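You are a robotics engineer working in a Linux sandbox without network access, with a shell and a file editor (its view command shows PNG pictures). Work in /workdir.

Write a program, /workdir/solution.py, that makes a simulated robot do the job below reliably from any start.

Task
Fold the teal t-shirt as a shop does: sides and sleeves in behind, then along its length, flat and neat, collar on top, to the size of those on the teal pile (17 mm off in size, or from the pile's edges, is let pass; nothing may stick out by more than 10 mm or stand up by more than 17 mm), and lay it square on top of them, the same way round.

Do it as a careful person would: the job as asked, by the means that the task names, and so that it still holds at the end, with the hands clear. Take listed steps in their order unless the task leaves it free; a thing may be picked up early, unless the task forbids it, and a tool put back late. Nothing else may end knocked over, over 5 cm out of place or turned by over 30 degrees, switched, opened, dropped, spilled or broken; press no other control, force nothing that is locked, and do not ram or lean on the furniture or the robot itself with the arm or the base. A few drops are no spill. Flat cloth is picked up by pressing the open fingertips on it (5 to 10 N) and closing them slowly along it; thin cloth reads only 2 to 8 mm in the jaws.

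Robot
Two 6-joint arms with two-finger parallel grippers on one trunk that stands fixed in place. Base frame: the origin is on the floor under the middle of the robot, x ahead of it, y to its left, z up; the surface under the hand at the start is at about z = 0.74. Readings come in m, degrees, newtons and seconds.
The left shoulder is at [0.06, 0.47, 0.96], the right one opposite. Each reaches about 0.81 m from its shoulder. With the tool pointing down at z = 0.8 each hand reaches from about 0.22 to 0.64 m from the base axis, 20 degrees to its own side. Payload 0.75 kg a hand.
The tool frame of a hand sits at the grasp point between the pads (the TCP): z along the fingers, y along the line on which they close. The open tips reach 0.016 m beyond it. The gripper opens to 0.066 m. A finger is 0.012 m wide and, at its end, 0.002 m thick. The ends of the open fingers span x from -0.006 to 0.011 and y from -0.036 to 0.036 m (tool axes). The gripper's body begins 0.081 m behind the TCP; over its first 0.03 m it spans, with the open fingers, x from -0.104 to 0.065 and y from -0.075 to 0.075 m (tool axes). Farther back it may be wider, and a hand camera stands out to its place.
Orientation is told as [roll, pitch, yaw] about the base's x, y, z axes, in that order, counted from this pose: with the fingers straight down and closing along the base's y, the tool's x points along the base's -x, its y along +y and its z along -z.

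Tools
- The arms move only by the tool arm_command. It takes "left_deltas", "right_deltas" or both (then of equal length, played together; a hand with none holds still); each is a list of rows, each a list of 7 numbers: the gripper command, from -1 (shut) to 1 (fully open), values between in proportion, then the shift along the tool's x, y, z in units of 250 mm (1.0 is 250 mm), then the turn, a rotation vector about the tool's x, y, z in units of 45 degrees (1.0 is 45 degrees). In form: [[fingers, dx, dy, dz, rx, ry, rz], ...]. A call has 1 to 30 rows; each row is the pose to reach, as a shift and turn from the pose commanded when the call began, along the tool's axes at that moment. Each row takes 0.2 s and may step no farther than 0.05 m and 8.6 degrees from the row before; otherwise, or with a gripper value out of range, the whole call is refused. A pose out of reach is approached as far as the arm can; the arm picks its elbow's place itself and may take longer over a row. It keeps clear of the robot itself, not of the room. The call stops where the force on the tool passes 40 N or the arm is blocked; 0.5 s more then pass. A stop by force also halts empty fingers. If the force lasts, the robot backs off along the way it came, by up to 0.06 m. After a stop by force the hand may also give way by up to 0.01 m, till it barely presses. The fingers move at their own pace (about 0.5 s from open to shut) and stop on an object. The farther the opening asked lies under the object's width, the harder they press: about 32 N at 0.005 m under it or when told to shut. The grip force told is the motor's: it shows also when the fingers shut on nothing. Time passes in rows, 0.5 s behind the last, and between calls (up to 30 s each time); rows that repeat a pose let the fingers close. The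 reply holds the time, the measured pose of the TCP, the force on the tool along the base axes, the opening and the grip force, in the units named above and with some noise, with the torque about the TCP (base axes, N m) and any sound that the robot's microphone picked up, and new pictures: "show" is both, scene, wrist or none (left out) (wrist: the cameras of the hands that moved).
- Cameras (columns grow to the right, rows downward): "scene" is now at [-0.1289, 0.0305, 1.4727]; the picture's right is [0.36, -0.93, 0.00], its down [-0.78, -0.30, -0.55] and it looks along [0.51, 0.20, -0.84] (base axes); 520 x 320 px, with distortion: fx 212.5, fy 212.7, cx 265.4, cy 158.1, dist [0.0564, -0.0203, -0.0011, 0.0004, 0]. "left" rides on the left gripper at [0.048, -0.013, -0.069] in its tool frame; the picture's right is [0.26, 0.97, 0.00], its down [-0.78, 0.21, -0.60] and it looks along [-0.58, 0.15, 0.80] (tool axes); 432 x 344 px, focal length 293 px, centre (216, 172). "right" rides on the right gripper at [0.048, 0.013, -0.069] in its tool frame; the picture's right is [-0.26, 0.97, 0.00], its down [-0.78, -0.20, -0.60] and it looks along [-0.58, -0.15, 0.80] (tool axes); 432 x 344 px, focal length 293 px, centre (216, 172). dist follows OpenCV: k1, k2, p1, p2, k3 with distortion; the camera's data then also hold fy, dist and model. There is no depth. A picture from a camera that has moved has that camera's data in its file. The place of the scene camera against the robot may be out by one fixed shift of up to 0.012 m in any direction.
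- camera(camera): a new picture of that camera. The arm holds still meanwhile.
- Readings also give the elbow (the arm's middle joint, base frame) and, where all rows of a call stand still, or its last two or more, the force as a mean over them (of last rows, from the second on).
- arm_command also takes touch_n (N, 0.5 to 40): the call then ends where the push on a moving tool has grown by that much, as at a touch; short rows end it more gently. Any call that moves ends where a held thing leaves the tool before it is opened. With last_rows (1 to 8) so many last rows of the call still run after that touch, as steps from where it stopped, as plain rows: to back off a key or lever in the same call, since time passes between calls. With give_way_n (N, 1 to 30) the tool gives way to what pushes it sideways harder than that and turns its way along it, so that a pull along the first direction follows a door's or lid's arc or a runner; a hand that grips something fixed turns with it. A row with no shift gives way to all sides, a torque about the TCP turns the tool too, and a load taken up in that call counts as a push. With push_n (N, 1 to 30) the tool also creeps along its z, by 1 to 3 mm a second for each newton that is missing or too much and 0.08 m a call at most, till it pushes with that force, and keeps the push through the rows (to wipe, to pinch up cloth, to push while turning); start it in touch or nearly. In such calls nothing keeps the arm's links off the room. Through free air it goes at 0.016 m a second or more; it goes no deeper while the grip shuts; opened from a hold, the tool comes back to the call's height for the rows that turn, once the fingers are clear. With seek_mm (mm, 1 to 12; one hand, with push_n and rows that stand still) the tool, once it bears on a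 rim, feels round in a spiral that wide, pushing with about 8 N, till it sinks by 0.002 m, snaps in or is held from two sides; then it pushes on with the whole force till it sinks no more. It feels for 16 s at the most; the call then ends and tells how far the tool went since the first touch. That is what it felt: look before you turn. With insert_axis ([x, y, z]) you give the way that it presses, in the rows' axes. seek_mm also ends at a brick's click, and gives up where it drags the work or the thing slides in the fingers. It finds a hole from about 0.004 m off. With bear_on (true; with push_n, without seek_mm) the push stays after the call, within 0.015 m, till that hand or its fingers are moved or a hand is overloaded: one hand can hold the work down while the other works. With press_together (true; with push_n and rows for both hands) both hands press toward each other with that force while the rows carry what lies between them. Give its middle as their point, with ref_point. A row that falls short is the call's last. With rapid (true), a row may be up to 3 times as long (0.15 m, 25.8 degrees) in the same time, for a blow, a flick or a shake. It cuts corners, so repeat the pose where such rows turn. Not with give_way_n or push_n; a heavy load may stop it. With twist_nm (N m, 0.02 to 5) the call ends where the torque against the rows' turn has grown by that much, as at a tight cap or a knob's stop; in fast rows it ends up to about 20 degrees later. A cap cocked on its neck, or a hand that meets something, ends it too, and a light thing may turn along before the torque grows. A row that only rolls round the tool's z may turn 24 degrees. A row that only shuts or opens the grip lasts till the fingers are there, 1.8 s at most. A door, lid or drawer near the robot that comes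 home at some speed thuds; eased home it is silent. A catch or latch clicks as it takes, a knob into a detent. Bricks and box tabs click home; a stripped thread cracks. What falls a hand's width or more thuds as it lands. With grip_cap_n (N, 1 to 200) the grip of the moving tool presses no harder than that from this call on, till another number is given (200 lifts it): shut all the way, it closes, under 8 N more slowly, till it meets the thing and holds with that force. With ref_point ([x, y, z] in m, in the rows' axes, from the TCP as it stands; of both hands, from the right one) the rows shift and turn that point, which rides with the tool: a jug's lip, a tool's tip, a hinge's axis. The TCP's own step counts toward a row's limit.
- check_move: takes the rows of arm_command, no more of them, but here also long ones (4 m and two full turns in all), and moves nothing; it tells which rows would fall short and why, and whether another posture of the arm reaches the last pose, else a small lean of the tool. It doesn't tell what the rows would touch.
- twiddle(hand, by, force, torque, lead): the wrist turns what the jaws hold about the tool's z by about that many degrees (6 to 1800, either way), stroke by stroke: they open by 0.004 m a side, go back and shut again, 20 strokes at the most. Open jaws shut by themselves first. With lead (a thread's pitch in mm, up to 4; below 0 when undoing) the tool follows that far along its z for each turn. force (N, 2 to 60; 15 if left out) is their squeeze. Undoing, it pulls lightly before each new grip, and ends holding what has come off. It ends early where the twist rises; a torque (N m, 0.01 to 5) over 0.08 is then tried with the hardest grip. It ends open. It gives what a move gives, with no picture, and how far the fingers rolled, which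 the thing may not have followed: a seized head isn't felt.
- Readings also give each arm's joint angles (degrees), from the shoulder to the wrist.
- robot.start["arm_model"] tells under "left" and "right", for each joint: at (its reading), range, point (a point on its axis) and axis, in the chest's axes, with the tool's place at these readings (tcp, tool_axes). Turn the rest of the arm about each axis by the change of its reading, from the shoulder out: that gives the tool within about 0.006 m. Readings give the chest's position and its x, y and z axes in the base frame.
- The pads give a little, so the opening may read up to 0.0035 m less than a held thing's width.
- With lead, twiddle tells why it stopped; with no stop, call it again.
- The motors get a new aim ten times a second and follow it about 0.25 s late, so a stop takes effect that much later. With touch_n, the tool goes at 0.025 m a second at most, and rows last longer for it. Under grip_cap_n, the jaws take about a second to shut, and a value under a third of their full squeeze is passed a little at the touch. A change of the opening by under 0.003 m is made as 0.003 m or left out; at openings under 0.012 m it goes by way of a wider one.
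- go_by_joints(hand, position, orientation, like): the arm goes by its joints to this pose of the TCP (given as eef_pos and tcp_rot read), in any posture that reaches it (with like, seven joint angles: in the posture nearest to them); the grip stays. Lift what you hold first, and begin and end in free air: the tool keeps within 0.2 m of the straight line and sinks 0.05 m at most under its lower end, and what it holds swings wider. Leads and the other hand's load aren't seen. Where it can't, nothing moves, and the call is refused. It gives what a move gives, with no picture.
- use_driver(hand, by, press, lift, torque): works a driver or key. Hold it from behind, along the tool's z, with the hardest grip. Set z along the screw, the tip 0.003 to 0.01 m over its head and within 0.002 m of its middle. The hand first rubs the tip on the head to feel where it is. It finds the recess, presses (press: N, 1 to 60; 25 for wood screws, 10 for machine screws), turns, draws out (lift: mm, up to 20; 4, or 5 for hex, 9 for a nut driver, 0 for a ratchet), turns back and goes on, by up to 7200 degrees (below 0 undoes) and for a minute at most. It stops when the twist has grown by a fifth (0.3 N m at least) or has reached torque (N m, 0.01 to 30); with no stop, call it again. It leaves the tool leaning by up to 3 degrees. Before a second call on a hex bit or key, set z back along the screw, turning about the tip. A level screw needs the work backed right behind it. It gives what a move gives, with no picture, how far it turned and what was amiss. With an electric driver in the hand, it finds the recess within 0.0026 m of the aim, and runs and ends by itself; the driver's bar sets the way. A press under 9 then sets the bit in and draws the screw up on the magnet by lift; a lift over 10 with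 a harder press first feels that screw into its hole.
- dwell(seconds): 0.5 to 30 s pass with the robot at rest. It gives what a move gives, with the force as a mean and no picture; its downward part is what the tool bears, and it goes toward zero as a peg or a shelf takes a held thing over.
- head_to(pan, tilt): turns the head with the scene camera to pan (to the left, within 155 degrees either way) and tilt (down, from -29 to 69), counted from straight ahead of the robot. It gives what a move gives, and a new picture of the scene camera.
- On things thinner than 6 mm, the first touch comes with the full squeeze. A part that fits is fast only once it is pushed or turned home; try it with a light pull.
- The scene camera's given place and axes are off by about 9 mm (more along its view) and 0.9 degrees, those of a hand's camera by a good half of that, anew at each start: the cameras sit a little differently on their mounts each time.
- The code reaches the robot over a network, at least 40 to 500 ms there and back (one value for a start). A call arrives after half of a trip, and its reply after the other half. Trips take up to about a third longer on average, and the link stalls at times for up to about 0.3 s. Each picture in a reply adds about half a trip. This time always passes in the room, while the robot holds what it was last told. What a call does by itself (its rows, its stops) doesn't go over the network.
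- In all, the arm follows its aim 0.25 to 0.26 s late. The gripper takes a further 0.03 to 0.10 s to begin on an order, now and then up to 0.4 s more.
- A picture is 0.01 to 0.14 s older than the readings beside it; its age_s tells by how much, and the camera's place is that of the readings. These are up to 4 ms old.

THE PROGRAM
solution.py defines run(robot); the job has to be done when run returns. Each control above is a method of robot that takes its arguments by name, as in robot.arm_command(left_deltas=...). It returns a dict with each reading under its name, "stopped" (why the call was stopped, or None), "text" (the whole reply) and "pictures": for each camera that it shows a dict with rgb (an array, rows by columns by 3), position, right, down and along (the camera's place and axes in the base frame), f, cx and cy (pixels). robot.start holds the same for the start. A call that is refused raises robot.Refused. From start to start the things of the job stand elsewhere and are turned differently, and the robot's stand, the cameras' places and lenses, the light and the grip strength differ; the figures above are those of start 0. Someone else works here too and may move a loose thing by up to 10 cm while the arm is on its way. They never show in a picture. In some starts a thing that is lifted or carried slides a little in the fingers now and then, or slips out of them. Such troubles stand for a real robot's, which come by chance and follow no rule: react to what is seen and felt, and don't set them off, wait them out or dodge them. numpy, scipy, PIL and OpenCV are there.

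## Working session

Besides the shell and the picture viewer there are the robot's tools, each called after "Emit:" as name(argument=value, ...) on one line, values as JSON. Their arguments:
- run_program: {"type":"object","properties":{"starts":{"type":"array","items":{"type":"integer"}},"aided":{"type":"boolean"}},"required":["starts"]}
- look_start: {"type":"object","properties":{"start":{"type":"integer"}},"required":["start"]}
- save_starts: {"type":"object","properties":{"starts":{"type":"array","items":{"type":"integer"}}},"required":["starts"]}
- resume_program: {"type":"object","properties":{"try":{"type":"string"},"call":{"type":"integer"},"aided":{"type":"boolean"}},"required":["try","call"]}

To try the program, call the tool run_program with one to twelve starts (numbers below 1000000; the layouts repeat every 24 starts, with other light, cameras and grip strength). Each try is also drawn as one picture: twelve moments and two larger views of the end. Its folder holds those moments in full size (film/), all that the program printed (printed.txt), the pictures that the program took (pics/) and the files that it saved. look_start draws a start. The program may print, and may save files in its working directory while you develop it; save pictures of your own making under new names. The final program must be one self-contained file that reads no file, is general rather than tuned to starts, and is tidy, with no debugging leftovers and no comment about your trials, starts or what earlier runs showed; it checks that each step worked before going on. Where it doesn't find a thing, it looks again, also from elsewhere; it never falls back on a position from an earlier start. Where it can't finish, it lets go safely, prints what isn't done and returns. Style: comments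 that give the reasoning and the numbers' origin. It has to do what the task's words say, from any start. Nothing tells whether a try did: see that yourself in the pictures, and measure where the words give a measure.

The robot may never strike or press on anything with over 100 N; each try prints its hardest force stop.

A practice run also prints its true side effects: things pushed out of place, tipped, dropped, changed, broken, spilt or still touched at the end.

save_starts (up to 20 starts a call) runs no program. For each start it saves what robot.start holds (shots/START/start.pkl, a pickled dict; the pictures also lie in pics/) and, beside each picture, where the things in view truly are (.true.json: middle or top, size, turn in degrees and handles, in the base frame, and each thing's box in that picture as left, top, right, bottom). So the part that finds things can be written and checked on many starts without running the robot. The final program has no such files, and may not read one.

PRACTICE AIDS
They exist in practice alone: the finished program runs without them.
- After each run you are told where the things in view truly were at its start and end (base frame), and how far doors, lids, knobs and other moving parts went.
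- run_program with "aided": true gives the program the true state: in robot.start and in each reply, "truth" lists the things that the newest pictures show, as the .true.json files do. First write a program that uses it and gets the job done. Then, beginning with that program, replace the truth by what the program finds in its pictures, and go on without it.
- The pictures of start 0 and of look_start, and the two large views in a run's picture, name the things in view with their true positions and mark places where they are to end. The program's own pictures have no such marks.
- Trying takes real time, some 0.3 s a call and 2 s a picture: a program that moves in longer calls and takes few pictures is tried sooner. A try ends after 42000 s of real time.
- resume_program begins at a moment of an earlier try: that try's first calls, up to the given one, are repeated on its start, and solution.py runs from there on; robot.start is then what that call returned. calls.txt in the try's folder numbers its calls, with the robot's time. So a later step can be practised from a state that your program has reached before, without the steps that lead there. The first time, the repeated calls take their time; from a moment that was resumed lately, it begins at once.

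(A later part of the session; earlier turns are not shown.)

```bash
cd /workdir && sed -n 1,360p src/c_job.py
```

```text
# ---------------------------------------------------------------- the job

PILE_WIDTH, PILE_LENGTH, PILE_HEIGHT = 0.189, 0.229, 0.062
HALF_BODY, SHIRT_LENGTH = 0.1625, 0.44
RIGHT_CAMERA = np.array([0.048, 0.013, -0.069])
RIGHT_CAMERA_AXES = np.array([[-0.26, 0.97, 0.0], [-0.78, -0.2, -0.6], [-0.58, -0.15, 0.8]])

# A corner to pinch: where the scene camera sees it, the direction in which it is the outermost bit,
# the way from it to the middle of the grip, the direction of the outer finger, how the hand stands,
# the height of its outline, the most that the jaws may read, and whether it is a rounded right angle.
Corner = namedtuple('Corner', 'place outward inset outer yaw pitch roll opening height thickest shape',
                    defaults=[0.0, 0.0, 0.04, 0.004, 0.02, 'pointed'])


class Frame(namedtuple('Frame', 'origin along')):
    """A level frame; `across` points to the left of `along`."""

    @property
    def across(self):
        return left_of(self.along)

    def at(self, along, across):
        return self.origin + along * self.along + across * self.across

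    def of(self, points):
        return (np.asarray(points)[..., :2] - self.origin) @ np.column_stack([self.along, self.across])

    def turn_to(self, other):
        return wrap(heading(other.along) - heading(self.along))

    def near(self, other, distance, degrees):
        return np.linalg.norm(self.origin - other.origin) < distance and abs(self.turn_to(other)) < degrees

    def moved(self, along, across=0.0, turn=0.0):
        return Frame(self.at(along, across), direction(heading(self.along) + turn))

    def rim(self, outline, side, places):
        """How far the outline reaches to the left (side 1) or right (side -1) at these places along the frame."""
        along, across = self.of(outline).T
        return np.array([np.max(side * across[np.abs(along - place) < 0.005], initial=0.0) for place in places])

    def toward(self, other, share):
        return Frame(self.origin + (other.origin - self.origin) * share,
                     direction(heading(self.along) + self.turn_to(other) * share))


# Side by side where both hands reach them: the folded shirt before it is turned over, and the pile.
STAGE = Frame(np.array([0.36, 0.1]), direction(-15))
BENCH = Frame(np.array([0.375, -0.19]), direction(0))


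def print_frame(hills):
    """The frame of a folded shirt, toward its collar, by its print.

    On the pile's shirts the hills lie 50 mm behind the middle. They taper toward the collar, and
    their long axis is 1.9 degrees off the shirt's width.
    """
    middle = hills.mean(0)
    up = np.linalg.svd(hills - middle, full_matrices=False)[2][1]
    along = direction(heading(up * np.sign(np.sum(((hills - middle) @ up) ** 3))) + 1.9)
    return Frame(middle + 0.05 * along, along)


def pile_corners(pile, margin=0.0):
    return np.array([pile.at(a * (PILE_LENGTH / 2 + margin), b * (PILE_WIDTH / 2 + margin)) for a in (-1, 1) for b in (-1, 1)])


CLEAR = 0.045       # the fingertips lie up to 20 mm from where they are read and seen


class Stroke(namedtuple('Stroke', 'pile side length skew turn')):
    """A push of the pile with the right hand's two open fingertips.

    It goes toward side (degrees from the pile's collar), drifts by skew to the left of that and turns the pile.
    """

    def frame(self, share):
        """The pile's middle and the direction of the push, when this share of the stroke is done."""
        chord = self.pile.moved(0, 0, self.side + share * self.turn / 2)
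        return chord.moved(share * self.length, share * self.length * math.tan(math.radians(self.skew)), share * self.turn / 2)

    def pusher(self, share, clear=0.0):
        """The line of the push has to pass the middle by the bend's curvature times (0.12 m) squared."""
        frame, depth = self.frame(share), (PILE_WIDTH if self.side else PILE_LENGTH) / 2
        offset = -depth * math.tan(math.radians(self.skew)) - 0.12 ** 2 * math.radians(self.turn) / self.length
        return Pose(over(frame.at(-depth - clear, offset), 0.018), pitched(heading(frame.along), 26))

    def possible(self):
        """Within reach, over the table (its near edge lies at x < 0.225) and clear of the shoulder."""
        return self.length > 0.015 and all(
            slack('right', pose.tip, pose.axes) > -0.03 and abs(twist('right', pose)) < 165 and pose.tip[0] > 0.24
            and np.linalg.norm((pose.tip - SHOULDER['right'])[:2]) > 0.245 for pose in (self.pusher(0, CLEAR), self.pusher(1)))


def stroke_toward(pile, goal, side, longest):
    """The pile follows the fingers up to 12 degrees askew and round a bend of 100 degrees a metre.

    Where that does not lead to the goal, up to 15 degrees of the goal's direction are given up.
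    """
    way = pile.moved(0, 0, side).of(goal.origin)
    aim, distance, wanted = heading(way), np.linalg.norm(way), pile.turn_to(goal)
    turn = np.clip(np.clip(wanted, 2 * (aim - 12), 2 * (aim + 12)), wanted - 15, wanted + 15)
    turn = np.clip(turn, -100 * distance, 100 * distance)
    skew = np.clip(aim - turn / 2, -12, 12)
    length = distance * math.cos(math.radians(aim - turn / 2 - skew)) * math.cos(math.radians(skew))
    share = min(1.0, longest / max(length, 0.001))
    return Stroke(pile, side, length * share, skew, np.clip(turn, -100 * abs(length), 100 * abs(length)) * share)


def next_stroke(pile, home):
    """The next push on the pile's way home, or None if none helps.

    The hand gets behind the pile only at some places, so what is missing ahead is made up as
    soon as it can be, as long as the pile's left side then stays within reach.
    """
    middle = Frame(pile.origin, pile.toward(home, 0.5).along)
    ahead, left = middle.of(home.origin)
    if math.hypot(ahead, left) < 0.02:
        return None
    if ahead > 0.02 + 0.1 * abs(left):
        for share in (1, 0.7, 0.4):
            stroke = stroke_toward(pile, Frame(middle.at(ahead, np.clip(left, -0.2 * ahead, 0.2 * ahead)), home.along), 0, share * ahead)
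            if stroke.possible() and (left > -0.025 - 0.2 * ahead or stroke_toward(stroke.frame(1), home, -90, 0.1).possible()):
                return stroke
    stroke = stroke_toward(pile, home, 90 * np.sign(left), 0.1 if ahead > -0.3 * left else 0.16)
    return stroke if stroke.possible() else None


class Job:
    def __init__(self, robot):
        self.robot = robot
        self.arms = Arms(robot)
        self.correction = {camera: np.zeros(6) for camera in ('scene', *HANDS)}
        self.pile = self.home = None
        self.laid = None        # once the shirt lies on the pile: the pile's frame within that of the shirt's print
        self.way = []           # the stations through which the cloth was carried since it was pinched

    # ---- looking

    def view(self, camera):
        return View(self.arms.reading['pictures'][camera], self.correction[camera])

    def look_down(self, frame, height):
        """The right hand's view from 0.37 m straight above, with the frame's length between the open fingers."""
        aimed = np.column_stack([np.append(frame.along, 0), np.append(-frame.across, 0), -UP])
        axes = aimed @ Rotation.from_matrix(RIGHT_CAMERA_AXES).as_matrix()
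        station = {'right': Pose(over(frame.origin, height + 0.37) - axes @ (RIGHT_CAMERA - TIP * UP), axes, OPEN)}
        self.arms.move(station, station)
        self.arms.move(self.against_trail(station), show='wrist')
        return self.view('right')

    def stand_back(self, *before, hands=HANDS):
        """Takes the hands up and aside, where they hide neither the shirt nor the pile."""
        aside = {h: Pose(np.array([0.3, 0.45 * SIDE[h], 1.12]), pitched(-20 * SIDE[h], 25), OPEN) for h in hands}
        if self.arms.move(*before, aside, show='scene'):
            return
        for hand in hands:
            self.arms.free(hand, aside[hand])
        self.arms.move(aside, show='scene')

    def shirt(self, height=0.005):
        """The shirt's outline in the newest scene picture."""
        pile = np.array([over(corner, z) for corner in pile_corners(self.pile, 0.02) for z in (0, PILE_HEIGHT)])
        patches = self.view('scene').patches(grid_round((0.56, -0.2), (0.36, 0.65), 0.002), height, pile)
        if not patches or area(patches[0]) < 0.008:
            raise Trouble('the shirt is not in view')
        return patches[0]

    def calibrate(self):
        """Finds how the cameras sit, by showing them the shut fingertips at places all over the table."""
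        self.stand_back()
        self.arms.reading = self.robot.head_to(pan=-15, tilt=47)
        empty = self.view('scene')
        tips, pixels, close_ups = [], [], {hand: [] for hand in HANDS}
        for places in (((0.27, 0.22), (0.27, -0.15)), ((0.42, 0.2), (0.45, -0.2)), ((0.58, 0.15), (0.6, -0.2)),
                       ((0.55, 0.03), (0.66, -0.42)), ((0.27, 0.05), (0.6, -0.6))):
            station = {h: reaching(h, over(place, 0.12), pitched(-70 * SIDE[h], 30), gap=0.0)
                       for h, place in zip(HANDS, places)}
            self.arms.move(station, station, show='both')
            for hand in HANDS:
                close_ups[hand].append(self.arms.reading['pictures'][hand])
                pixel = fingertip_pixel(self.view('scene'), empty, self.arms.pose(hand))
                if pixel is not None:
                    tips.append(visible_tip(self.arms.pose(hand)))
                    pixels.append(pixel)
        if tips:
            self.correction['scene'] = scene_correction(empty.picture, np.array(tips), np.array(pixels))
        for hand in HANDS:
            self.correction[hand] = wrist_correction(close_ups[hand], self.arms.pose(hand))
        self.stand_back()

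    def folded(self, height, near=None):
        """The frame of the folded shirt nearest to a place, or else of the one that is best centred on its print."""
        view = self.view('scene')
        found = [(print_frame(hills), outline.mean(0) if near is None else near)
                 for outline in view.patches(grid_round((0.5, -0.2), (0.36, 0.65), 0.002), height) if area(outline) > 0.015
                 for hills in white_hills(view, outline, height)]
        found = [(np.linalg.norm(frame.origin - place), frame) for frame, place in found]
        if not found or min(found)[0] > 0.15:
            raise Trouble('no folded shirt with its print on top is in view')
        return min(found)[1]

    def find_pile(self, near=None):
        if self.laid is None:
            self.pile = self.folded(PILE_HEIGHT - 0.003, near)
        else:
            top = self.folded(PILE_HEIGHT + 0.018, near)
            self.pile = Frame(top.at(*self.laid.origin), direction(heading(top.along) + heading(self.laid.along)))

    # ---- gripping

    @staticmethod
    def grip_axes(hand, corner, place, extra_roll):
        return leaned(level(hand, over(place, 0.002), corner.yaw, abs(corner.pitch)), corner.outer, corner.roll + extra_roll)

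    def corner_close_up(self, hand, corner):
        """The corner as the hand's own camera sees it, or None."""
        window = 0.05 if corner.shape == 'rounded' else 0.035
        patches = self.view(hand).patches(grid_round(corner.place, 0.07, 0.001), corner.height)
        if corner.shape == 'rounded':
            inside = tuple(corner.place - 0.03 * corner.outward)
            patches = sorted(patches, key=lambda p: cv2.pointPolygonTest(p.astype(np.float32), inside, True))[-1:]
        near = [p[np.linalg.norm(p - corner.place, axis=1) < window] for p in patches]
        if not any(len(p) for p in near):
            return None
        near = np.concatenate(near)
        if corner.shape == 'rounded':
            sides = [direction(heading(corner.outward) + turn) for turn in (-45, 45)]
            found = sum((near @ side).max() * side for side in sides)
        else:
            # A rolled-up cuff ends bluntly: take the middle of that end.
            found = farthest(near, corner.outward, 0.008 if corner.shape == 'rolled' else 0.002)
        return found if np.linalg.norm(found - corner.place) < window - 0.004 else None

    def pinch(self, corners, hover=0.035, via=()):
        """Pinches corners off the table, {hand: Corner}, and tells where they lay; a hand that misses aims anew."""
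        arms = self.arms
        corners, places = dict(corners), {}
        self.way = []
        for attempt, extra_roll in enumerate((0, 4, -3, 7)):
            def above(height, gap):
                return {h: Pose(over(c.place + c.inset, height), self.grip_axes(h, c, c.place + c.inset, extra_roll), gap)
                        for h, c in corners.items()}
            if not arms.move(*([*via, above(hover + 0.04, OPEN)] if attempt == 0 else []), above(hover + 0.007, OPEN), show='wrist'):
                raise Trouble('a corner cannot be reached')
            for hand, corner in corners.items():
                found = self.corner_close_up(hand, corner)
                if found is None:
                    raise Trouble('a corner is not where it was seen')
                corners[hand] = corner._replace(place=found)
            # The soft joints trail their aim by millimetres: take that out on the way down, twice.
            for height in (0.024, 0.011):
                station = {}
                for hand, corner in corners.items():
                    aim = over(corner.place + corner.inset, height) - 0.9 * (arms.tip(hand) - arms.aim[hand].tip)
                    axes = self.grip_axes(hand, corner, aim[:2], extra_roll)
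                    # Pressing goes on along the fingers, by about 8 mm.
                    station[hand] = Pose(aim - np.append(0.008 * axes[:2, 2], 0), axes, corner.opening)
                arms.move(station, show='wrist' if height < 0.02 else 'none')
            # Press, then close along the table; a hair's shift in each row keeps it to its 0.2 s.
            closing = [{h: Pose(p.tip + 0.0006 * (i % 2 == 0) * p.axes[:, 0], p.axes, share * p.gap) for h, p in station.items()}
                       for i, share in enumerate((0.6, 0.2, 0, 0, 0))]
            arms.move(*[station] * 5, *closing, push_n=min(6 + attempt, 8), show='both')
            places.update({hand: corner.place for hand, corner in corners.items()})
            for hand, corner in list(corners.items()):
                if not arms.holds(hand):
                    corners[hand] = corner._replace(inset=corner.inset - 0.003 * corner.outer)
                elif arms.reading[hand + '_finger_gap'] > corner.thickest and attempt < 2:
                    corners[hand] = corner._replace(inset=corner.inset + 0.004 * corner.outer)
                else:
                    del corners[hand]
            if not corners:
                return places
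            # Opening wide on the table would drag the cloth along.
            arms.move(*({h: Pose(arms.aim[h].tip + rise * UP, arms.aim[h].axes, 0.013) for h in corners} for rise in (0.01, 0.04)))
        raise Trouble('the cloth does not come into the fingers')

    def carry(self, *stations, **options):
        """Moves with cloth in the hands and checks that it is still there."""
        self.way += [{h: self.arms.aim[h] for h in stations[0]}, *stations]
        done = self.arms.move(*stations, **options)
        if not all(self.arms.holds(hand) for hand in stations[0]):
            raise Trouble('the cloth slipped out of the fingers')
        if not done:
            raise Trouble('a move was cut short')

    def against_trail(self, station):
        """The station, aimed beyond by as much as the soft joints now trail their aim."""
        return {h: reaching(h, p.tip - 0.9 * (self.arms.tip(h) - self.arms.aim[h].tip), p.axes, gap=p.gap)
                for h, p in station.items()}

    def let_go(self, **sweeps):
        """Opens a little, brushes each hand's pinched end flat by its sweep, and stands back."""
        self.way = []
        held = dict(self.arms.aim)
        self.stand_back(*({h: reaching(h, p.tip + np.append(sweeps.get(h, np.zeros(2)) * share + [0, aside * SIDE[h]], rise), p.axes, gap=gap)
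                           for h, p in held.items()}
                          for share, rise, aside, gap in ((0, 0.001, 0, 0.012), (0.5, 0.002, 0, 0.025), (1, 0.004, 0, None),
                                                          (1, 0.07, 0, None), (1, 0.14, 0.06, None))))

    def put_down(self):
        """After a mishap: takes what is still held back the way it came, and lets go."""
        if self.way and any(self.arms.holds(hand) for hand in HANDS):
            reached = np.argmin([sum(np.linalg.norm(p.tip - self.arms.tip(h)) for h, p in station.items()) for station in self.way])
            self.arms.move(*({h: reaching(h, p.tip + 0.02 * UP, p.axes) for h, p in station.items()}
                             for station in self.way[reached::-1]), step=0.035)
        self.let_go()

    def attempt(self, step, tries=3):
        """Does a step; after a mishap it puts the cloth down and begins the step again with a new look."""
        for left in reversed(range(tries)):
            try:
                return step()
            except Trouble as trouble:
                say('MISHAP', step.__name__, trouble)
                self.put_down()
                if not left:
                    raise

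    # ---- the steps

    def spread(self, ways=(140, -100)):
        """Lifts the heap by its outermost bits, shakes it out and draws it onto the table."""
        heap = self.shirt(0.01)
        corners = {}
        for hand, outward in zip(HANDS, map(direction, ways)):
            place = farthest(heap, outward)
            inward = unit(heap.mean(0) - place)
            yaw = bearing(hand, place)
            corners[hand] = Corner(place, outward, 0.018 * inward, -inward, yaw, pitch=14, opening=0.055)
        self.pinch(corners, hover=0.06)

        def apart(x, half, height, pitch, yaw=50, y=0.0, turn=0):
            return {h: reaching(h, over((x, y) + SIDE[h] * half * direction(90 + turn), height),
                                pitched(turn - SIDE[h] * yaw, pitch)) for h in HANDS}
        off = {h: Pose(self.arms.tip(h) + [0, 0.01 * SIDE[h], 0.09], self.arms.aim[h].axes) for h in HANDS}
        self.carry(off, apart(0.458, 0.18, 0.42, 50), apart(0.458, 0.216, 0.42, 50))
        shakes = [apart(0.458, 0.206, 0.5, 50), apart(0.458, 0.186, 0.36, 50)] * 2
        self.carry(*shakes, apart(0.458, 0.206, 0.42, 50), apart(0.458, 0.216, 0.42, 50), step=0.149, turn=25, rapid=True)
        self.carry(apart(0.635, 0.214, 0.33, 58, 35, 0.012, -12), apart(0.4, 0.218, 0.055, 20, 50, 0.063, -12),
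                   apart(0.325, 0.219, 0.017, 15, 50, 0.08, -12))
        self.let_go()

    def pinch_open_side(self):
        """Takes the right cuff and hem corner of the shirt that lies spread, hem away from the robot."""
        outline = self.shirt()
        hem_left, hem_right = farthest(outline, direction(28)), farthest(outline, direction(-52))
        if abs(np.linalg.norm(hem_left - hem_right) - 2 * HALF_BODY) > 0.03:
            raise Trouble('the shirt did not come open')
        leftward = unit(hem_left - hem_right)
        ahead = -left_of(leftward)
        outward = unit(farthest(outline, -leftward) - (hem_right - 0.22 * ahead + 0.05 * leftward))
        cuff = farthest(outline, outward)
        self.pinch({'left': Corner(cuff, outward, -0.003 * outward, outward, bearing('left', cuff), pitch=14, roll=7,
                                   opening=0.034, height=0.008, thickest=0.0045, shape='rolled'),
                    'right': Corner(hem_right, unit(ahead - leftward), 0.007 * leftward - 0.014 * ahead, -leftward, 20)},
                   via=[{'left': reaching('left', over((0.30, 0.0), 0.16), pitched(-60), 15),
                         'right': reaching('right', over((0.52, -0.2), 0.16), pitched(25), 15)}])
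        self.carry({h: Pose(self.arms.tip(h) + 0.055 * UP, self.arms.aim[h].axes) for h in HANDS},
```

```bash
cd /workdir && sed -n 360,700p src/c_job.py; cat src/z_dev.py; cat exp/p3.py
```

```text
        self.carry({h: Pose(self.arms.tip(h) + 0.055 * UP, self.arms.aim[h].axes) for h in HANDS},
                   {'left': reaching('left', over((0.31, 0.03), 0.24), pitched(-66), 25),
                    'right': reaching('right', over((0.56, -0.14), 0.18), pitched(0), 25)}, step=0.045)

    def lay_crosswise(self):
        """Hangs the shirt by one side's cuff and hem corner and draws it across the table."""
        def hanging(x, height, lean=0, hem_ahead=0.0, hem_lower=0.083, twist=0, span=P['span']):
            half = math.sqrt(span ** 2 - hem_lower ** 2) / 2
            return {'left': reaching('left', over((x, 0.01 + half), height), pitched(twist - 75), lean),
                    'right': reaching('right', over((x + hem_ahead, 0.01 - half), height - hem_lower), pitched(-60), lean)}
        self.carry(hanging(0.46, 0.40, 25, 0.03), hanging(0.50, 0.52, 45), step=0.045)
        # A twist of the cuff lets the shoulders swing open where they still lie over the back.
        self.carry(hanging(0.50, 0.52, 45, twist=80), hanging(0.50, 0.52, 45), show='scene')
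        self.carry(hanging(0.69, 0.51, 60), hanging(0.69, 0.47, 60), step=0.04)
        self.carry(hanging(0.48, 0.33, 25, 0.015, 0.08, span=P['span2']), hanging(0.25, 0.19, 0, 0.025, 0.072, span=0.32), step=0.04, show='scene')

    def fold_near_side(self):
        """Lays the side that still hangs from the hands over onto the shirt's back."""
        middle = (self.arms.tip('left') + self.arms.tip('right'))[:2] / 2
        point, normal = edge(self.shirt(), np.array([1.0, 0.0]), middle + [0.22, -0.06], 0.08)
        frame = Frame(point - HALF_BODY * normal, -left_of(normal))
        along = frame.of(middle)[0]
        fold, hem_fold, cuff, hem = P['nfold'], P['nhem'], 0.225, 0.142

        def sides(at_cuff, at_hem):
            return {'left': reaching('left', over(frame.at(along - 0.1575, at_cuff[0]), at_cuff[1]), pitched(-90)),
                    'right': reaching('right', over(frame.at(along + 0.1575, at_hem[0]), at_hem[1]), pitched(-80))}
        self.carry(sides((-fold - 0.02, cuff - fold), (-hem_fold - 0.005, hem - hem_fold + 0.005)),
                   sides((-fold + 0.04, 0.8 * (cuff - fold)), (-hem_fold + 0.015, hem - hem_fold)),
                   sides((cuff - 2 * fold, 0.016), (hem - 2 * hem_fold, 0.014)), step=0.03, show='both')
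        self.let_go(left=0.012 * frame.across, right=0.012 * frame.across)

    def press(self, stations, push, step, back=np.zeros(2)):
        """Presses the fingertips down, slides them through the stations, and lifts them off, shifted by back."""
        def raised(station, rise, shift=np.zeros(2)):
            return {h: reaching(h, p.tip + np.append(shift, rise), p.axes, gap=p.gap) for h, p in station.items()}
        # Hands come and go at the height of the pile with the shirt on it and 5 cm more.
        high = max(0.09, TABLE + 0.15 - min(p.tip[2] for p in stations[0].values()))
        done = (self.arms.move(raised(stations[0], high), stations[0])
                and self.arms.move(*[stations[0]] * 9, *stations[1:], stations[-1], step=step, push_n=push, show='both'))
        last = {h: self.arms.aim[h] for h in stations[0]}
        self.stand_back(raised(last, 0.03, back), raised(last, high, back), hands=tuple(last))
        return done

    def body_frame(self, outline):
        """The frame of the crosswise shirt, from its far side seam, with the origin at the collar; and its length."""
        hem = farthest(outline, direction(-45))
        point, normal = edge(outline, np.array([1.0, 0.0]), hem + [0, 0.11], 0.09)
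        frame = Frame(point - HALF_BODY * normal, -left_of(normal))
        ends = frame.of(outline)[:, 0]
        return Frame(frame.at(ends.min(), 0), frame.along), np.ptp(ends)

    def smooth(self):
        """Pulls out the pleat that hanging leaves at the armpit, and brings the far sleeve within reach."""
        frame, length = self.body_frame(self.shirt())
        goal = Frame(np.array([0.37, 0.36]), direction(-90))

        def pressed(frame, length):
            return {'left': Pose(over(frame.at(0.055, 0.01), 0.014), pitched(-50), 0.0),
                    'right': Pose(over(frame.at(length - 0.06, 0.01), 0.014), pitched(50), 0.0)}
        self.press([pressed(frame, length), pressed(goal, SHIRT_LENGTH + P['pull'])], 6, 0.015)

    def half_folded(self):
        """Whether the shirt lies flat on its face, with a straight fold near the robot and the far sleeve out."""
        outline = self.shirt()
        frame, length = self.body_frame(outline)
        cuff = frame.of(farthest(outline, unit(frame.across - 0.35 * frame.along)))
        fold = frame.rim(outline, -1, np.arange(0.06, 0.41, 0.02))
        say('HALF', length, cuff, np.round(1000 * fold[::2]), printed_area(self.view('scene'), outline, 0.005))
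        return (abs(length - SHIRT_LENGTH) < 0.02 and np.linalg.norm(cuff - (0.105, 0.245)) < 0.035
                and 0.055 < fold.min() and fold.max() < 0.11 and printed_area(self.view('scene'), outline, 0.005) < 0.001)

    def fold_first_side(self):
        """Gets from the heap to a shirt that lies crosswise on its face with its near side folded in.

        A shirt that comes to lie badly is hung up anew by its far side, which also turns it over.
        """
        lying = 'heap'
        for _ in range(8):
            try:
                if lying == 'heap':
                    self.attempt(self.spread)
                    self.attempt(self.pinch_open_side, 2)
                else:
                    self.attempt(lambda: self.pinch(self.far_corners()))
                    self.carry({h: reaching(h, self.arms.tip(h) + [-0.03, 0, 0.12], self.arms.aim[h].axes) for h in HANDS})
                lying = 'heap'
                self.lay_crosswise()
                self.fold_near_side()
                self.smooth()
                lying = 'crosswise'
                if self.half_folded():
                    return
            except Trouble as trouble:
                say('MISHAP', trouble)
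                lying = 'heap'
                self.put_down()
        raise Trouble('the shirt does not come to lie flat')

    def near_fold_frame(self):
        outline = self.shirt()
        middle = (outline.min(0) + outline.max(0)) / 2
        point, normal = edge(outline, np.array([-1.0, 0.0]), middle, 0.18)
        return outline, Frame(point - normal * PILE_WIDTH / 2, left_of(normal))

    def far_corners(self):
        outline, frame = self.near_fold_frame()
        along, across = frame.along, frame.across
        to_cuff, to_hem = unit(across - 0.35 * along), unit(across + along)
        hem_part = outline[frame.of(outline)[:, 0] > 0.1]
        return {'left': Corner(farthest(outline, to_cuff), to_cuff, -0.006 * to_cuff, to_cuff, heading(along) + 20, roll=3,
                               opening=0.034, thickest=0.0045),
                'right': Corner(farthest(hem_part, to_hem), to_hem, -0.007 * across - 0.014 * along, across, heading(along), roll=2)}

    def fold_far_side(self):
        """Folds the far side and its sleeve in, so that a strip as wide as the pile is left."""
        self.pinch(self.far_corners())
        _, frame = self.near_fold_frame()
        along, across, yaw = frame.along, frame.across, heading(frame.along)
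        (cuff_along, cuff), (hem_along, hem) = (frame.of(self.arms.tip(hand)) for hand in HANDS)
        # The strip tapers a little, so that its hem half will lie hidden under its collar half.
        cuff_end, hem_fold = 2 * P['fold'] - cuff, P['hemfold']
        hem_end = 2 * hem_fold - hem

        def sides(at_cuff, at_hem, twist, lean):
            return {'left': reaching('left', over(frame.at(cuff_along, at_cuff[0]), at_cuff[1]),
                                     leaned(pitched(yaw + twist), -across, lean)),
                    'right': reaching('right', over(frame.at(hem_along, at_hem[0]), at_hem[1]), leaned(pitched(yaw + lean / 2), -across, lean))}
        self.carry(sides((cuff - 0.04, 0.055), (hem - 0.012, 0.035), 15, 0), sides((hem_fold, 0.11), (hem_fold + 0.005, 0.072), 0, 0),
                   sides((cuff_end + 0.06, 0.08), (hem_end + 0.025, 0.058), -5, 8), step=0.035)
        self.carry(self.against_trail(sides((cuff_end, 0.022), (hem_end, 0.015), -6, 16)), step=0.03, show='both')
        self.let_go(left=-P['fsweep'] * unit(across + 0.3 * along), right=-0.02 * across)

    def rectangle(self, along, reach, height=0.006):
        """The folded shirt's frame, length and width; along is roughly its long direction."""
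        outline = self.shirt(height)
        middle = outline.mean(0)
        (left, left_normal), (right, right_normal) = (edge(outline, side * left_of(along), middle, reach) for side in (1, -1))
        frame = Frame((left + right) / 2, -left_of(unit(left_normal - right_normal)))
        ends = frame.of(outline)[:, 0]
        return (Frame(frame.at((ends.min() + ends.max()) / 2, 0), frame.along), np.ptp(ends),
                (left - right) @ frame.across)

    def fold_length(self):
        """Lays the hem half over the sleeves, so that they stay in when the shirt is turned over."""
        outline = self.shirt()
        frame, length, width = self.rectangle(direction(-90), 0.17)
        # The left hand reaches only the near corner, and only aslant; pitched, it also clears the right one.
        yaw = {hand: heading(frame.along) + 90 - 35 * SIDE[hand] for hand in HANDS}
        corners = {}
        for hand, pitch in zip(HANDS, (26, 0)):
            aside = -SIDE[hand] * frame.across
            corners[hand] = Corner(farthest(outline, unit(frame.along + aside)), unit(frame.along + aside),
                                   -P['bite'] * frame.along - P['lat'] * aside, direction(yaw[hand] - 90), yaw[hand], pitch, roll=P['hemroll'])
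        places = self.pinch(corners, via=[{h: Pose(over(c.place + [0, 0.1 * SIDE[h]], 0.16), pitched(c.yaw, c.pitch)) for h, c in corners.items()}])
        left, right = (frame.of(self.arms.tip(hand)) for hand in HANDS)
        start, (askew, half) = (left + right) / 2, (right - left) / 2
        bite = np.mean([frame.of(place)[0] for place in places.values()]) - start[0] + 0.019
        say('GRIPS', left, right, length, width, bite)

        def hem(frame, along, height, slope, lean):
            """The grip that is nearer the hem's edge leads in the cloth's own direction, or the strip would hang askew."""
            ahead, up = askew * direction(slope)
            return {h: reaching(h, over(frame.at(along - SIDE[h] * ahead, -SIDE[h] * (half + 0.003)), height - SIDE[h] * up),
                                leaned(pitched(yaw[h], pitch), -SIDE[h] * frame.along, turn))
                    for h, pitch, turn in zip(HANDS, (P['lpitch'], 0), lean)}
        # The hands share too little room for the whole fold, so they first draw the strip toward them.
        frame = Frame(frame.at(*start), frame.along)
        self.carry(hem(frame, 0.02, 0.1, 50, (8, 0)), step=0.035)
        self.carry(self.against_trail(hem(frame, frame.origin[1] + P['back'], 0.225, 75, (18, 0))), step=0.035, show='both')
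        outline = self.shirt()
        tips = frame.at(frame.of(outline)[:, 0].min(), 0)
        point, normal = edge(outline, -frame.across, tips + 0.1 * frame.along, 0.06)
        collar = Frame(point - normal * width / 2, left_of(normal))
        collar = Frame(collar.at(collar.of(outline)[:, 0].min(), 0), collar.along)
        along = collar.along
        say('COLLAR', short(collar), [collar.of(self.arms.tip(h)) for h in HANDS])
        self.carry(hem(collar, P['short'] + bite + 0.17, 0.22, 90, (12, 0)), hem(collar, P['short'] + bite + 0.05, 0.095, 120, (4, 0)), step=0.04, show='both')
        self.carry(self.against_trail(hem(collar, P['short'] + bite, 0.032, 170, (0, 0))), step=0.03, show='both')
        say('END', [collar.of(self.arms.tip(h)) for h in HANDS], [self.arms.tip(h)[2] for h in HANDS])
        self.let_go(left=-P['sweep'] * along, right=-P['sweep'] * along)

    def slide(self, way, height, push, hands=HANDS, behind=0.0, skew=0, part=0.012):
        """Presses shut fingers on a thing and slides it through the frames of way.

        Two hands stand side by side, this far behind its middle and askew by this angle. They lean
        apart, so pressing brings their tips together; parting them by as much keeps cloth taut.
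        """
        frames = [a.toward(b, share) for a, b in zip(way, way[1:]) for share in np.arange(0, 1, 0.2)] + [way[-1]]
        pair = len(hands) - 1
        stations = []
        for i, frame in enumerate(frames):
            yaw, half = heading(frame.along) + skew, 0.065 + part * min(1, i / 2)
            stations.append({h: reaching(h, over(frame.at(-behind, 0) + pair * SIDE[h] * half * direction(yaw + 90), height),
                                         pitched(yaw), 18 * pair, 0.0) for h in hands})
        return self.press(stations, push, 0.03)

    def make_room(self):
        """Slides the pile aside where it stands in the way of the hem."""
        overlap = pile_corners(self.pile)[:, 1].max() + 0.22
        if overlap > 0:
            goal = Frame(self.pile.origin - [0, overlap + 0.015], self.pile.along)
            self.slide([self.pile, goal], PILE_HEIGHT + 0.012, 10, ('right',))
            self.find_pile(goal.origin)

    def packet(self, along):
        return self.rectangle(along, 0.08, 0.015)

    def stage(self):
        """Turns the folded shirt's collar end toward the robot; it lags the fingers by a twelfth of the turn."""
        shirt = self.packet(direction(-90))[0]
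        for _ in range(3):
            lag = shirt.turn_to(STAGE) / 12
            self.slide([shirt, STAGE.moved(0, 0, lag)], 0.03, 4, skew=min(40, 6 * lag))
            shirt = self.packet(STAGE.along)[0]
            if shirt.near(STAGE, 0.03, 10):
                return
        raise Trouble('the folded shirt does not slide')

    def fetch_pile(self):
        """Slides the pile onto the bench: one hand brings it within reach of both, and both turn it."""
        for _ in range(4):
            if self.pile.origin[1] < BENCH.origin[1] - 0.03:
                way = [Frame(BENCH.origin + [0, aside], self.pile.along) for aside in (-0.1, 0.005) if BENCH.origin[1] + aside > self.pile.origin[1]]
                self.slide([self.pile, *way], PILE_HEIGHT + 0.012, 10, ('right',))
            else:
                # The soft arms take up about 7 degrees of a turn.
                self.slide([self.pile, BENCH.moved(0, 0, np.clip(2 * self.pile.turn_to(BENCH), -7, 7))], PILE_HEIGHT + 0.02, 6, part=0.006)
            self.find_pile(BENCH.origin)
            if self.pile.near(BENCH, 0.02, 7):
                return
        raise Trouble('the pile does not slide')

    def turn_onto_pile(self):
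        """Takes the folded shirt by both ends of its crease, lets it hang and lays it face up on the pile."""
        arms, pile = self.arms, self.pile
        shirt, length, _ = self.packet(STAGE.along)

        def holding(frame, along, half, height, lean=0):
            yaw = heading(frame.along)
            return {h: reaching(h, over(frame.at(along, half * SIDE[h]), height),
                                leaned(pitched(yaw + (90 - lean / 2) * SIDE[h], -14), -frame.along, lean)) for h in HANDS}

        def crease_ends(frame, along, height):
            outward = np.sign(along) * frame.along
            return {h: Corner(frame.at(along, 0.09 * SIDE[h]), unit(SIDE[h] * frame.across + outward),
                              -0.008 * outward - 0.02 * SIDE[h] * frame.across, outward, heading(frame.along) + 90 * SIDE[h],
                              pitch=-14, roll=4, opening=0.045, height=height, shape='rounded') for h in HANDS}
        # The pile's corners are looked at from where the hands will let go, so the arms' own errors cancel.
        arms.move(holding(pile, -0.1, 0.12, 0.22), *[holding(pile, -0.1, 0.075, 0.125)] * 2, show='wrist')
        ends = [self.corner_close_up(hand, corner) for hand, corner in crease_ends(pile, -PILE_LENGTH / 2, 0.052).items()]
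        if any(end is None for end in ends):
            raise Trouble('the pile is not where it was seen')
        goal = Frame((ends[0] + ends[1]) / 2, pile.along)
        say('GOAL', short(goal), short(Frame(pile.at(-PILE_LENGTH / 2, 0), pile.along)))
        self.pinch(crease_ends(shirt, length / 2 - 0.008, 0.015), hover=0.075,
                   via=[holding(pile, -0.05, 0.075, 0.17), holding(shirt, 0.1, 0.075, 0.16)])
        left, right = (arms.tip(hand)[:2] for hand in HANDS)
        start, half = Frame((left + right) / 2, -left_of(unit(left - right))), np.linalg.norm(left - right) / 2

        def at(along, height, lean=0):
            return holding(goal, P['end'] + along, half + 0.002, PILE_HEIGHT + height, lean)
        self.carry(holding(start, 0, half, 0.08), holding(start, 0.01, half + 0.002, 0.3), at(P['out'], 0.255),
                   at(P['out'] - 0.015, 0.21, 4), at(0.16, 0.15, 8), at(0.06, 0.08, 12), step=0.045, show='both')
        tell(self, 'mid')
        self.carry(self.against_trail(at(0, 0.024, P['lean'])), step=0.025, show='both')
        tell(self, 'down')
        self.let_go(left=-0.02 * goal.along, right=-0.02 * goal.along)
        tell(self, 'laid')

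    def note_laid(self):
        top = self.folded(PILE_HEIGHT + 0.018, self.pile.origin)
        self.laid = Frame(top.of(self.pile.origin), direction(top.turn_to(self.pile)))

    def from_above(self, height):
        """The right hand's view of the pile from straight above, and the teal outline in it."""
        view = self.look_down(self.pile.moved(0, 0, -90), PILE_HEIGHT)
        self.stand_back(hands=('right',))
        # The print may cut the outline into pieces.
        pieces = [p for p in view.patches(grid_round(self.pile.origin, 0.18, 0.001), height)
                  if np.all(np.abs(self.pile.of(p.mean(0))) < (0.14, 0.11))]
        if not pieces:
            raise Trouble('the pile is not where it was seen')
        return view, np.concatenate(pieces)

    def sight_pile(self):
        """The frame of the pile's top shirt in the view from above."""
        view, outline = self.from_above(PILE_HEIGHT - 0.003)
        prints = white_hills(view, outline, PILE_HEIGHT - 0.003)
        if not prints:
            raise Trouble('the pile is not where it was seen')
        return print_frame(prints[0])

    def overhang(self, sight):
        """How far the shirt sticks out beyond the pile, and the shift and turn that would centre it."""
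        along, across = sight.of(self.from_above(PILE_HEIGHT + 0.018)[1]).T
        front, rear = ((half.min() + half.max()) / 2 for half in (across[along > 0], across[along < -0.05]))
        out = np.array([-along.min(), along.max(), across.max(), -across.min()]) - np.repeat([PILE_LENGTH / 2, PILE_WIDTH / 2], 2)
        say('OVERHANG', np.round(1000 * out), np.round(1000 * np.array([front, rear])))
        return out.max(), (-(along.min() + along.max()) / 2, -(0.6 * front + 0.4 * rear), math.degrees((rear - front) / 0.14))

    def nudge(self):
        def station(clear, height):
            return {h: reaching(h, over(self.pile.at(0.03, SIDE[h] * (PILE_WIDTH / 2 + clear)), height),
                                pitched(heading(self.pile.along) - 90 * SIDE[h], 21), gap=OPEN) for h in HANDS}
        self.arms.move(station(0.05, 0.17), station(0.05, 0.045), station(0.03, 0.045))
        self.arms.move(self.against_trail(station(0.012, 0.034)), step=0.015)
        self.arms.move(*[self.against_trail(station(-0.006, 0.034))] * 2, step=0.01, show='both')
        self.stand_back(station(0.03, 0.045), station(0.04, 0.17))

    def return_pile(self):
        """Pushes the pile back by its lowest shirt: pressing on top would slide the folded shirt off."""
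        for _ in range(9):
            stroke = next_stroke(self.pile, self.home)
            if stroke is None:
                break
            shares = np.linspace(0, 1, 2 + int(stroke.length / 0.04))
            # The fingertips come down well clear of the pile and glide on the table.
            self.press([{'right': reaching('right', *stroke.pusher(share, clear)[:2], gap=OPEN)}
                        for share, clear in ((0, CLEAR), *((share, 0) for share in shares))], 2, 0.015, back=0.03 * -stroke.frame(1).along)
            self.find_pile(stroke.frame(1).origin)
            say('SHOVE', stroke[1:], short(stroke.frame(1).moved(0, 0, -stroke.side)), short(self.pile))
        if not self.pile.near(self.home, 0.04, 25):
            raise Trouble('the pile is not back in its place')

# ======================= development harness (not part of the final program)
import inspect, pickle, time, os
LOGF = open('log.txt', 'w')
def say(*a): print(*[np.round(x, 4).tolist() if isinstance(x, np.ndarray) else x for x in a], file=LOGF, flush=True)
def things(r):
    t = r.get('truth'); return (t['things'] if isinstance(t, dict) else t) or []
def true_shirt(r):
    t = [x for x in things(r) if x['name'] == 'teal t-shirt']; return t[0] if t else None
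def variant(batch):
    for k in range(100):
        try: os.close(os.open(f'/tmp/variant_{batch}_{k}', os.O_CREAT | os.O_EXCL)); return k
        except FileExistsError: pass
class Tap:
    def __init__(s, robot):
        s.r = robot; s.start = robot.start; s.Refused = robot.Refused; s.t0 = time.time(); s.log = [('start', dict(robot.start), None)]; s.notes = []
    def __getattr__(s, name):
        def call(**kw):
            f = inspect.currentframe().f_back; names = []; arms = None
            while f and f.f_code.co_name not in ('run', 'core_run'):
                if f.f_code.co_name == 'move': arms = f.f_locals.get('self'); rows = f.f_locals['rows']; last = f.f_locals['last']
                elif not f.f_code.co_name.startswith(('<', 'wrapped')): names.append(f.f_code.co_name)
                f = f.f_back
            r = getattr(s.r, name)(**kw)
            hs = [h for h in HANDS if h + '_deltas' in kw]
            tag = '.'.join(names[::-1]) + ('!' if 'push_n' in kw else '') + ' ' + ('both' if len(hs) == 2 else hs[0] if hs else name)
            s.log.append((tag, dict(r), {h: tuple(rows[h][last]) for h in hs} if arms else None))
            say(f"[{len(s.log)-1}] {tag} t={r.get('time_s')} real={time.time()-s.t0:.0f}", r.get('stopped') or '', [l for l in r['text'].split('\n') if 'reach' in l or 'sound' in l] or '')
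            for h in hs:
                R = tool_axes(r[h + '_tcp_rot']); tip = np.array(r[h + '_eef_pos']) + TIP * R[:, 2]
                m = min(slack(h, p.tip, p.axes) for p in rows[h][1:])
                say('    ', h, 'tip', tip, r[h + '_tcp_rot'], 'err', np.round(1000 * (tip - rows[h][last].tip)).astype(int), 'F', r[h + '_contact_force'], 'gap', r[h + '_finger_gap'], f'!!slack {m:.3f}' if m < -0.002 else '', f"!!j7 {r[h+'_joint angles'][6]}" if abs(r[h+'_joint angles'][6])>168 else '')
            t = true_shirt(r)
            if t: say('     shirt', t['own_corners'], t['neck'], t['top_z'])
            return r
        return call
    def save(s): pickle.dump(s.log, open('log.pkl', 'wb'))

import glob
def resumed(robot,run):
    for d in glob.glob(f'/workdir/runs/{run}_start*'):
        if f"t={robot.start['time_s']} " not in open(d+'/log.txt').read(): continue
        for i,(t,r,c) in enumerate(pickle.load(open(d+'/log.pkl','rb'))):
            if r['time_s']==robot.start['time_s'] and np.allclose(r['left_eef_pos'],robot.start['left_eef_pos'],atol=0.0006) and np.allclose(r['right_eef_pos'],robot.start['right_eef_pos'],atol=0.0006):
                j=Job(robot); j.correction,p=pickle.load(open(d+'/state.pkl','rb')); j.pile=Frame(*p)
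                pickle.dump((j.correction,tuple(j.pile)),open('state.pkl','wb'))
                if c: j.arms.aim.update({h:Pose(*p) for h,p in c.items()})
                j.arms.reading=r
                return j,int(d.split('start')[-1]),t
def tell(j,tag=''):
    r=j.arms.reading; T=true_shirt(r); p=[x for x in things(r) if x['name'].startswith('fold') and x['centre'][2]>0.785]
    if T and p:
        f=Frame(np.array(p[0]['centre'][:2]),direction(p[0]['yaw']+90)); c=np.array(T['corners'])
        say('TELL',tag,p[0]['centre'],p[0]['yaw'],np.round(1000*np.c_[f.of(c),c[:,2]-0.802]).astype(int).tolist(),T['top_z'])
def slabs(j,tag):
    S=sorted([x for x in things(j.arms.reading) if x['name'].startswith('fold')],key=lambda x:-x['centre'][2])
    say('SLABS',tag,[(x['centre'][0],x['centre'][1],x['yaw']+90) for x in S])
def scan(j,place,height=0.02,back=True):
    axes = pitched(bearing('right', place) - 150, -37)
    camera = axes @ np.array([0.048, 0.013, -0.069 - TIP]); side=np.append(axes[:2,1],0)
    for k in (-1,1):
        st={'right': Pose(over(place, height + 0.33) - camera+0.04*k*side+0.03*np.append(unit(axes[:2,0]),0)*-1, axes, OPEN)}
        j.arms.move(st,st,st,show='wrist')
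    if back: j.stand_back()
def _spy(name):
    f=getattr(Job,name)
    def wrapped(self,*a,**k):
        r=f(self,*a,**k); say('  >',name,*[x for x in a if isinstance(x,str)],*([a[1].place] if name=='corner_close_up' else []),'->',short(r)); return r
    setattr(Job,name,wrapped)
def short(r):
    if isinstance(r,Frame): return f"F({r.origin[0]:.3f},{r.origin[1]:.3f},{heading(r.along):.1f})"
    if isinstance(r,tuple): return ' '.join(short(x) for x in r)
    return str(np.round(r,4)) if isinstance(r,(float,np.ndarray)) else str(r)
for n in ('corner_close_up','rectangle','body_frame','folded'): _spy(n)
def run(robot):
    t=Tap(robot)
    try: job(t)
    except Trouble as e: say('TROUBLE',e); print('TROUBLE',e)
    finally: t.save()
P=dict(span=0.285,span2=0.305,pull=0.025,nfold=0.08,nhem=0.088,fold=0.0725,hemfold=0.074,fsweep=0.03,bite=0.010,lat=0.014,lpitch=26,back=0.195,short=0.016,sweep=0.03,hemroll=7,end=0.013,out=0.225,lean=15,shoveh=0.011)
def first_side(j):
    j.attempt(j.spread); j.attempt(j.pinch_open_side,2); j.lay_crosswise(); j.fold_near_side(); j.smooth()
    say('HALFOK',j.half_folded())
def pats(j):
    f=j.pile
    def st(a,c,h): return {'right':reaching('right',over(f.at(a,c),PILE_HEIGHT+h),pitched(heading(f.along)),0,OPEN)}
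    j.arms.move(st(0.03,0.04,0.1))
    for a,c in ((0.03,0.04),(0.03,-0.04),(-0.02,0),(-0.095,0.04),(-0.095,-0.04)):
        j.arms.move(st(a,c,0.06),st(a,c,0.008),st(a,c,0.008),step=0.035); z=j.arms.tip('right')[2]-0.802; F=j.arms.reading['right_contact_force']
        j.arms.move(st(a,c,0.07),st(a,c,0.07),step=0.04)
        say('PAT',a,c,round(1000*z),F,round(1000*(true_shirt(j.arms.reading)['top_z']-0.802)))
def job(robot):
    v=variant('p3'); j=Job(robot); say('variant',v,P)
    j.calibrate(); j.find_pile(); j.home=j.pile
    pickle.dump((j.correction,tuple(j.pile)),open('state.pkl','wb'))
    j.make_room(); first_side(j); j.attempt(j.fold_far_side,2)
    j.look_down(Frame(np.array([0.37,0.12]),direction(0)),0.0); j.stand_back()
    j.attempt(j.fold_length,2); j.stage(); j.look_down(STAGE,0.02); j.stand_back()
    j.find_pile(j.pile.origin); j.fetch_pile(); slabs(j,'fetched'); sight=j.sight_pile(); say('SIGHT',short(sight))
    j.attempt(j.turn_onto_pile,1); slabs(j,'laid'); out,fix=j.overhang(sight)
    if v%2: j.nudge()
    else:
        say('FIX',fix); j.slide([j.pile,j.pile.moved(*fix)],PILE_HEIGHT+0.035,3,part=0.004)
    tell(j,'squared'); slabs(j,'squared'); j.overhang(sight)
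    pats(j); j.overhang(sight); tell(j,'patted'); j.note_laid()
    j.return_pile(); slabs(j,'home'); tell(j,'end')
```

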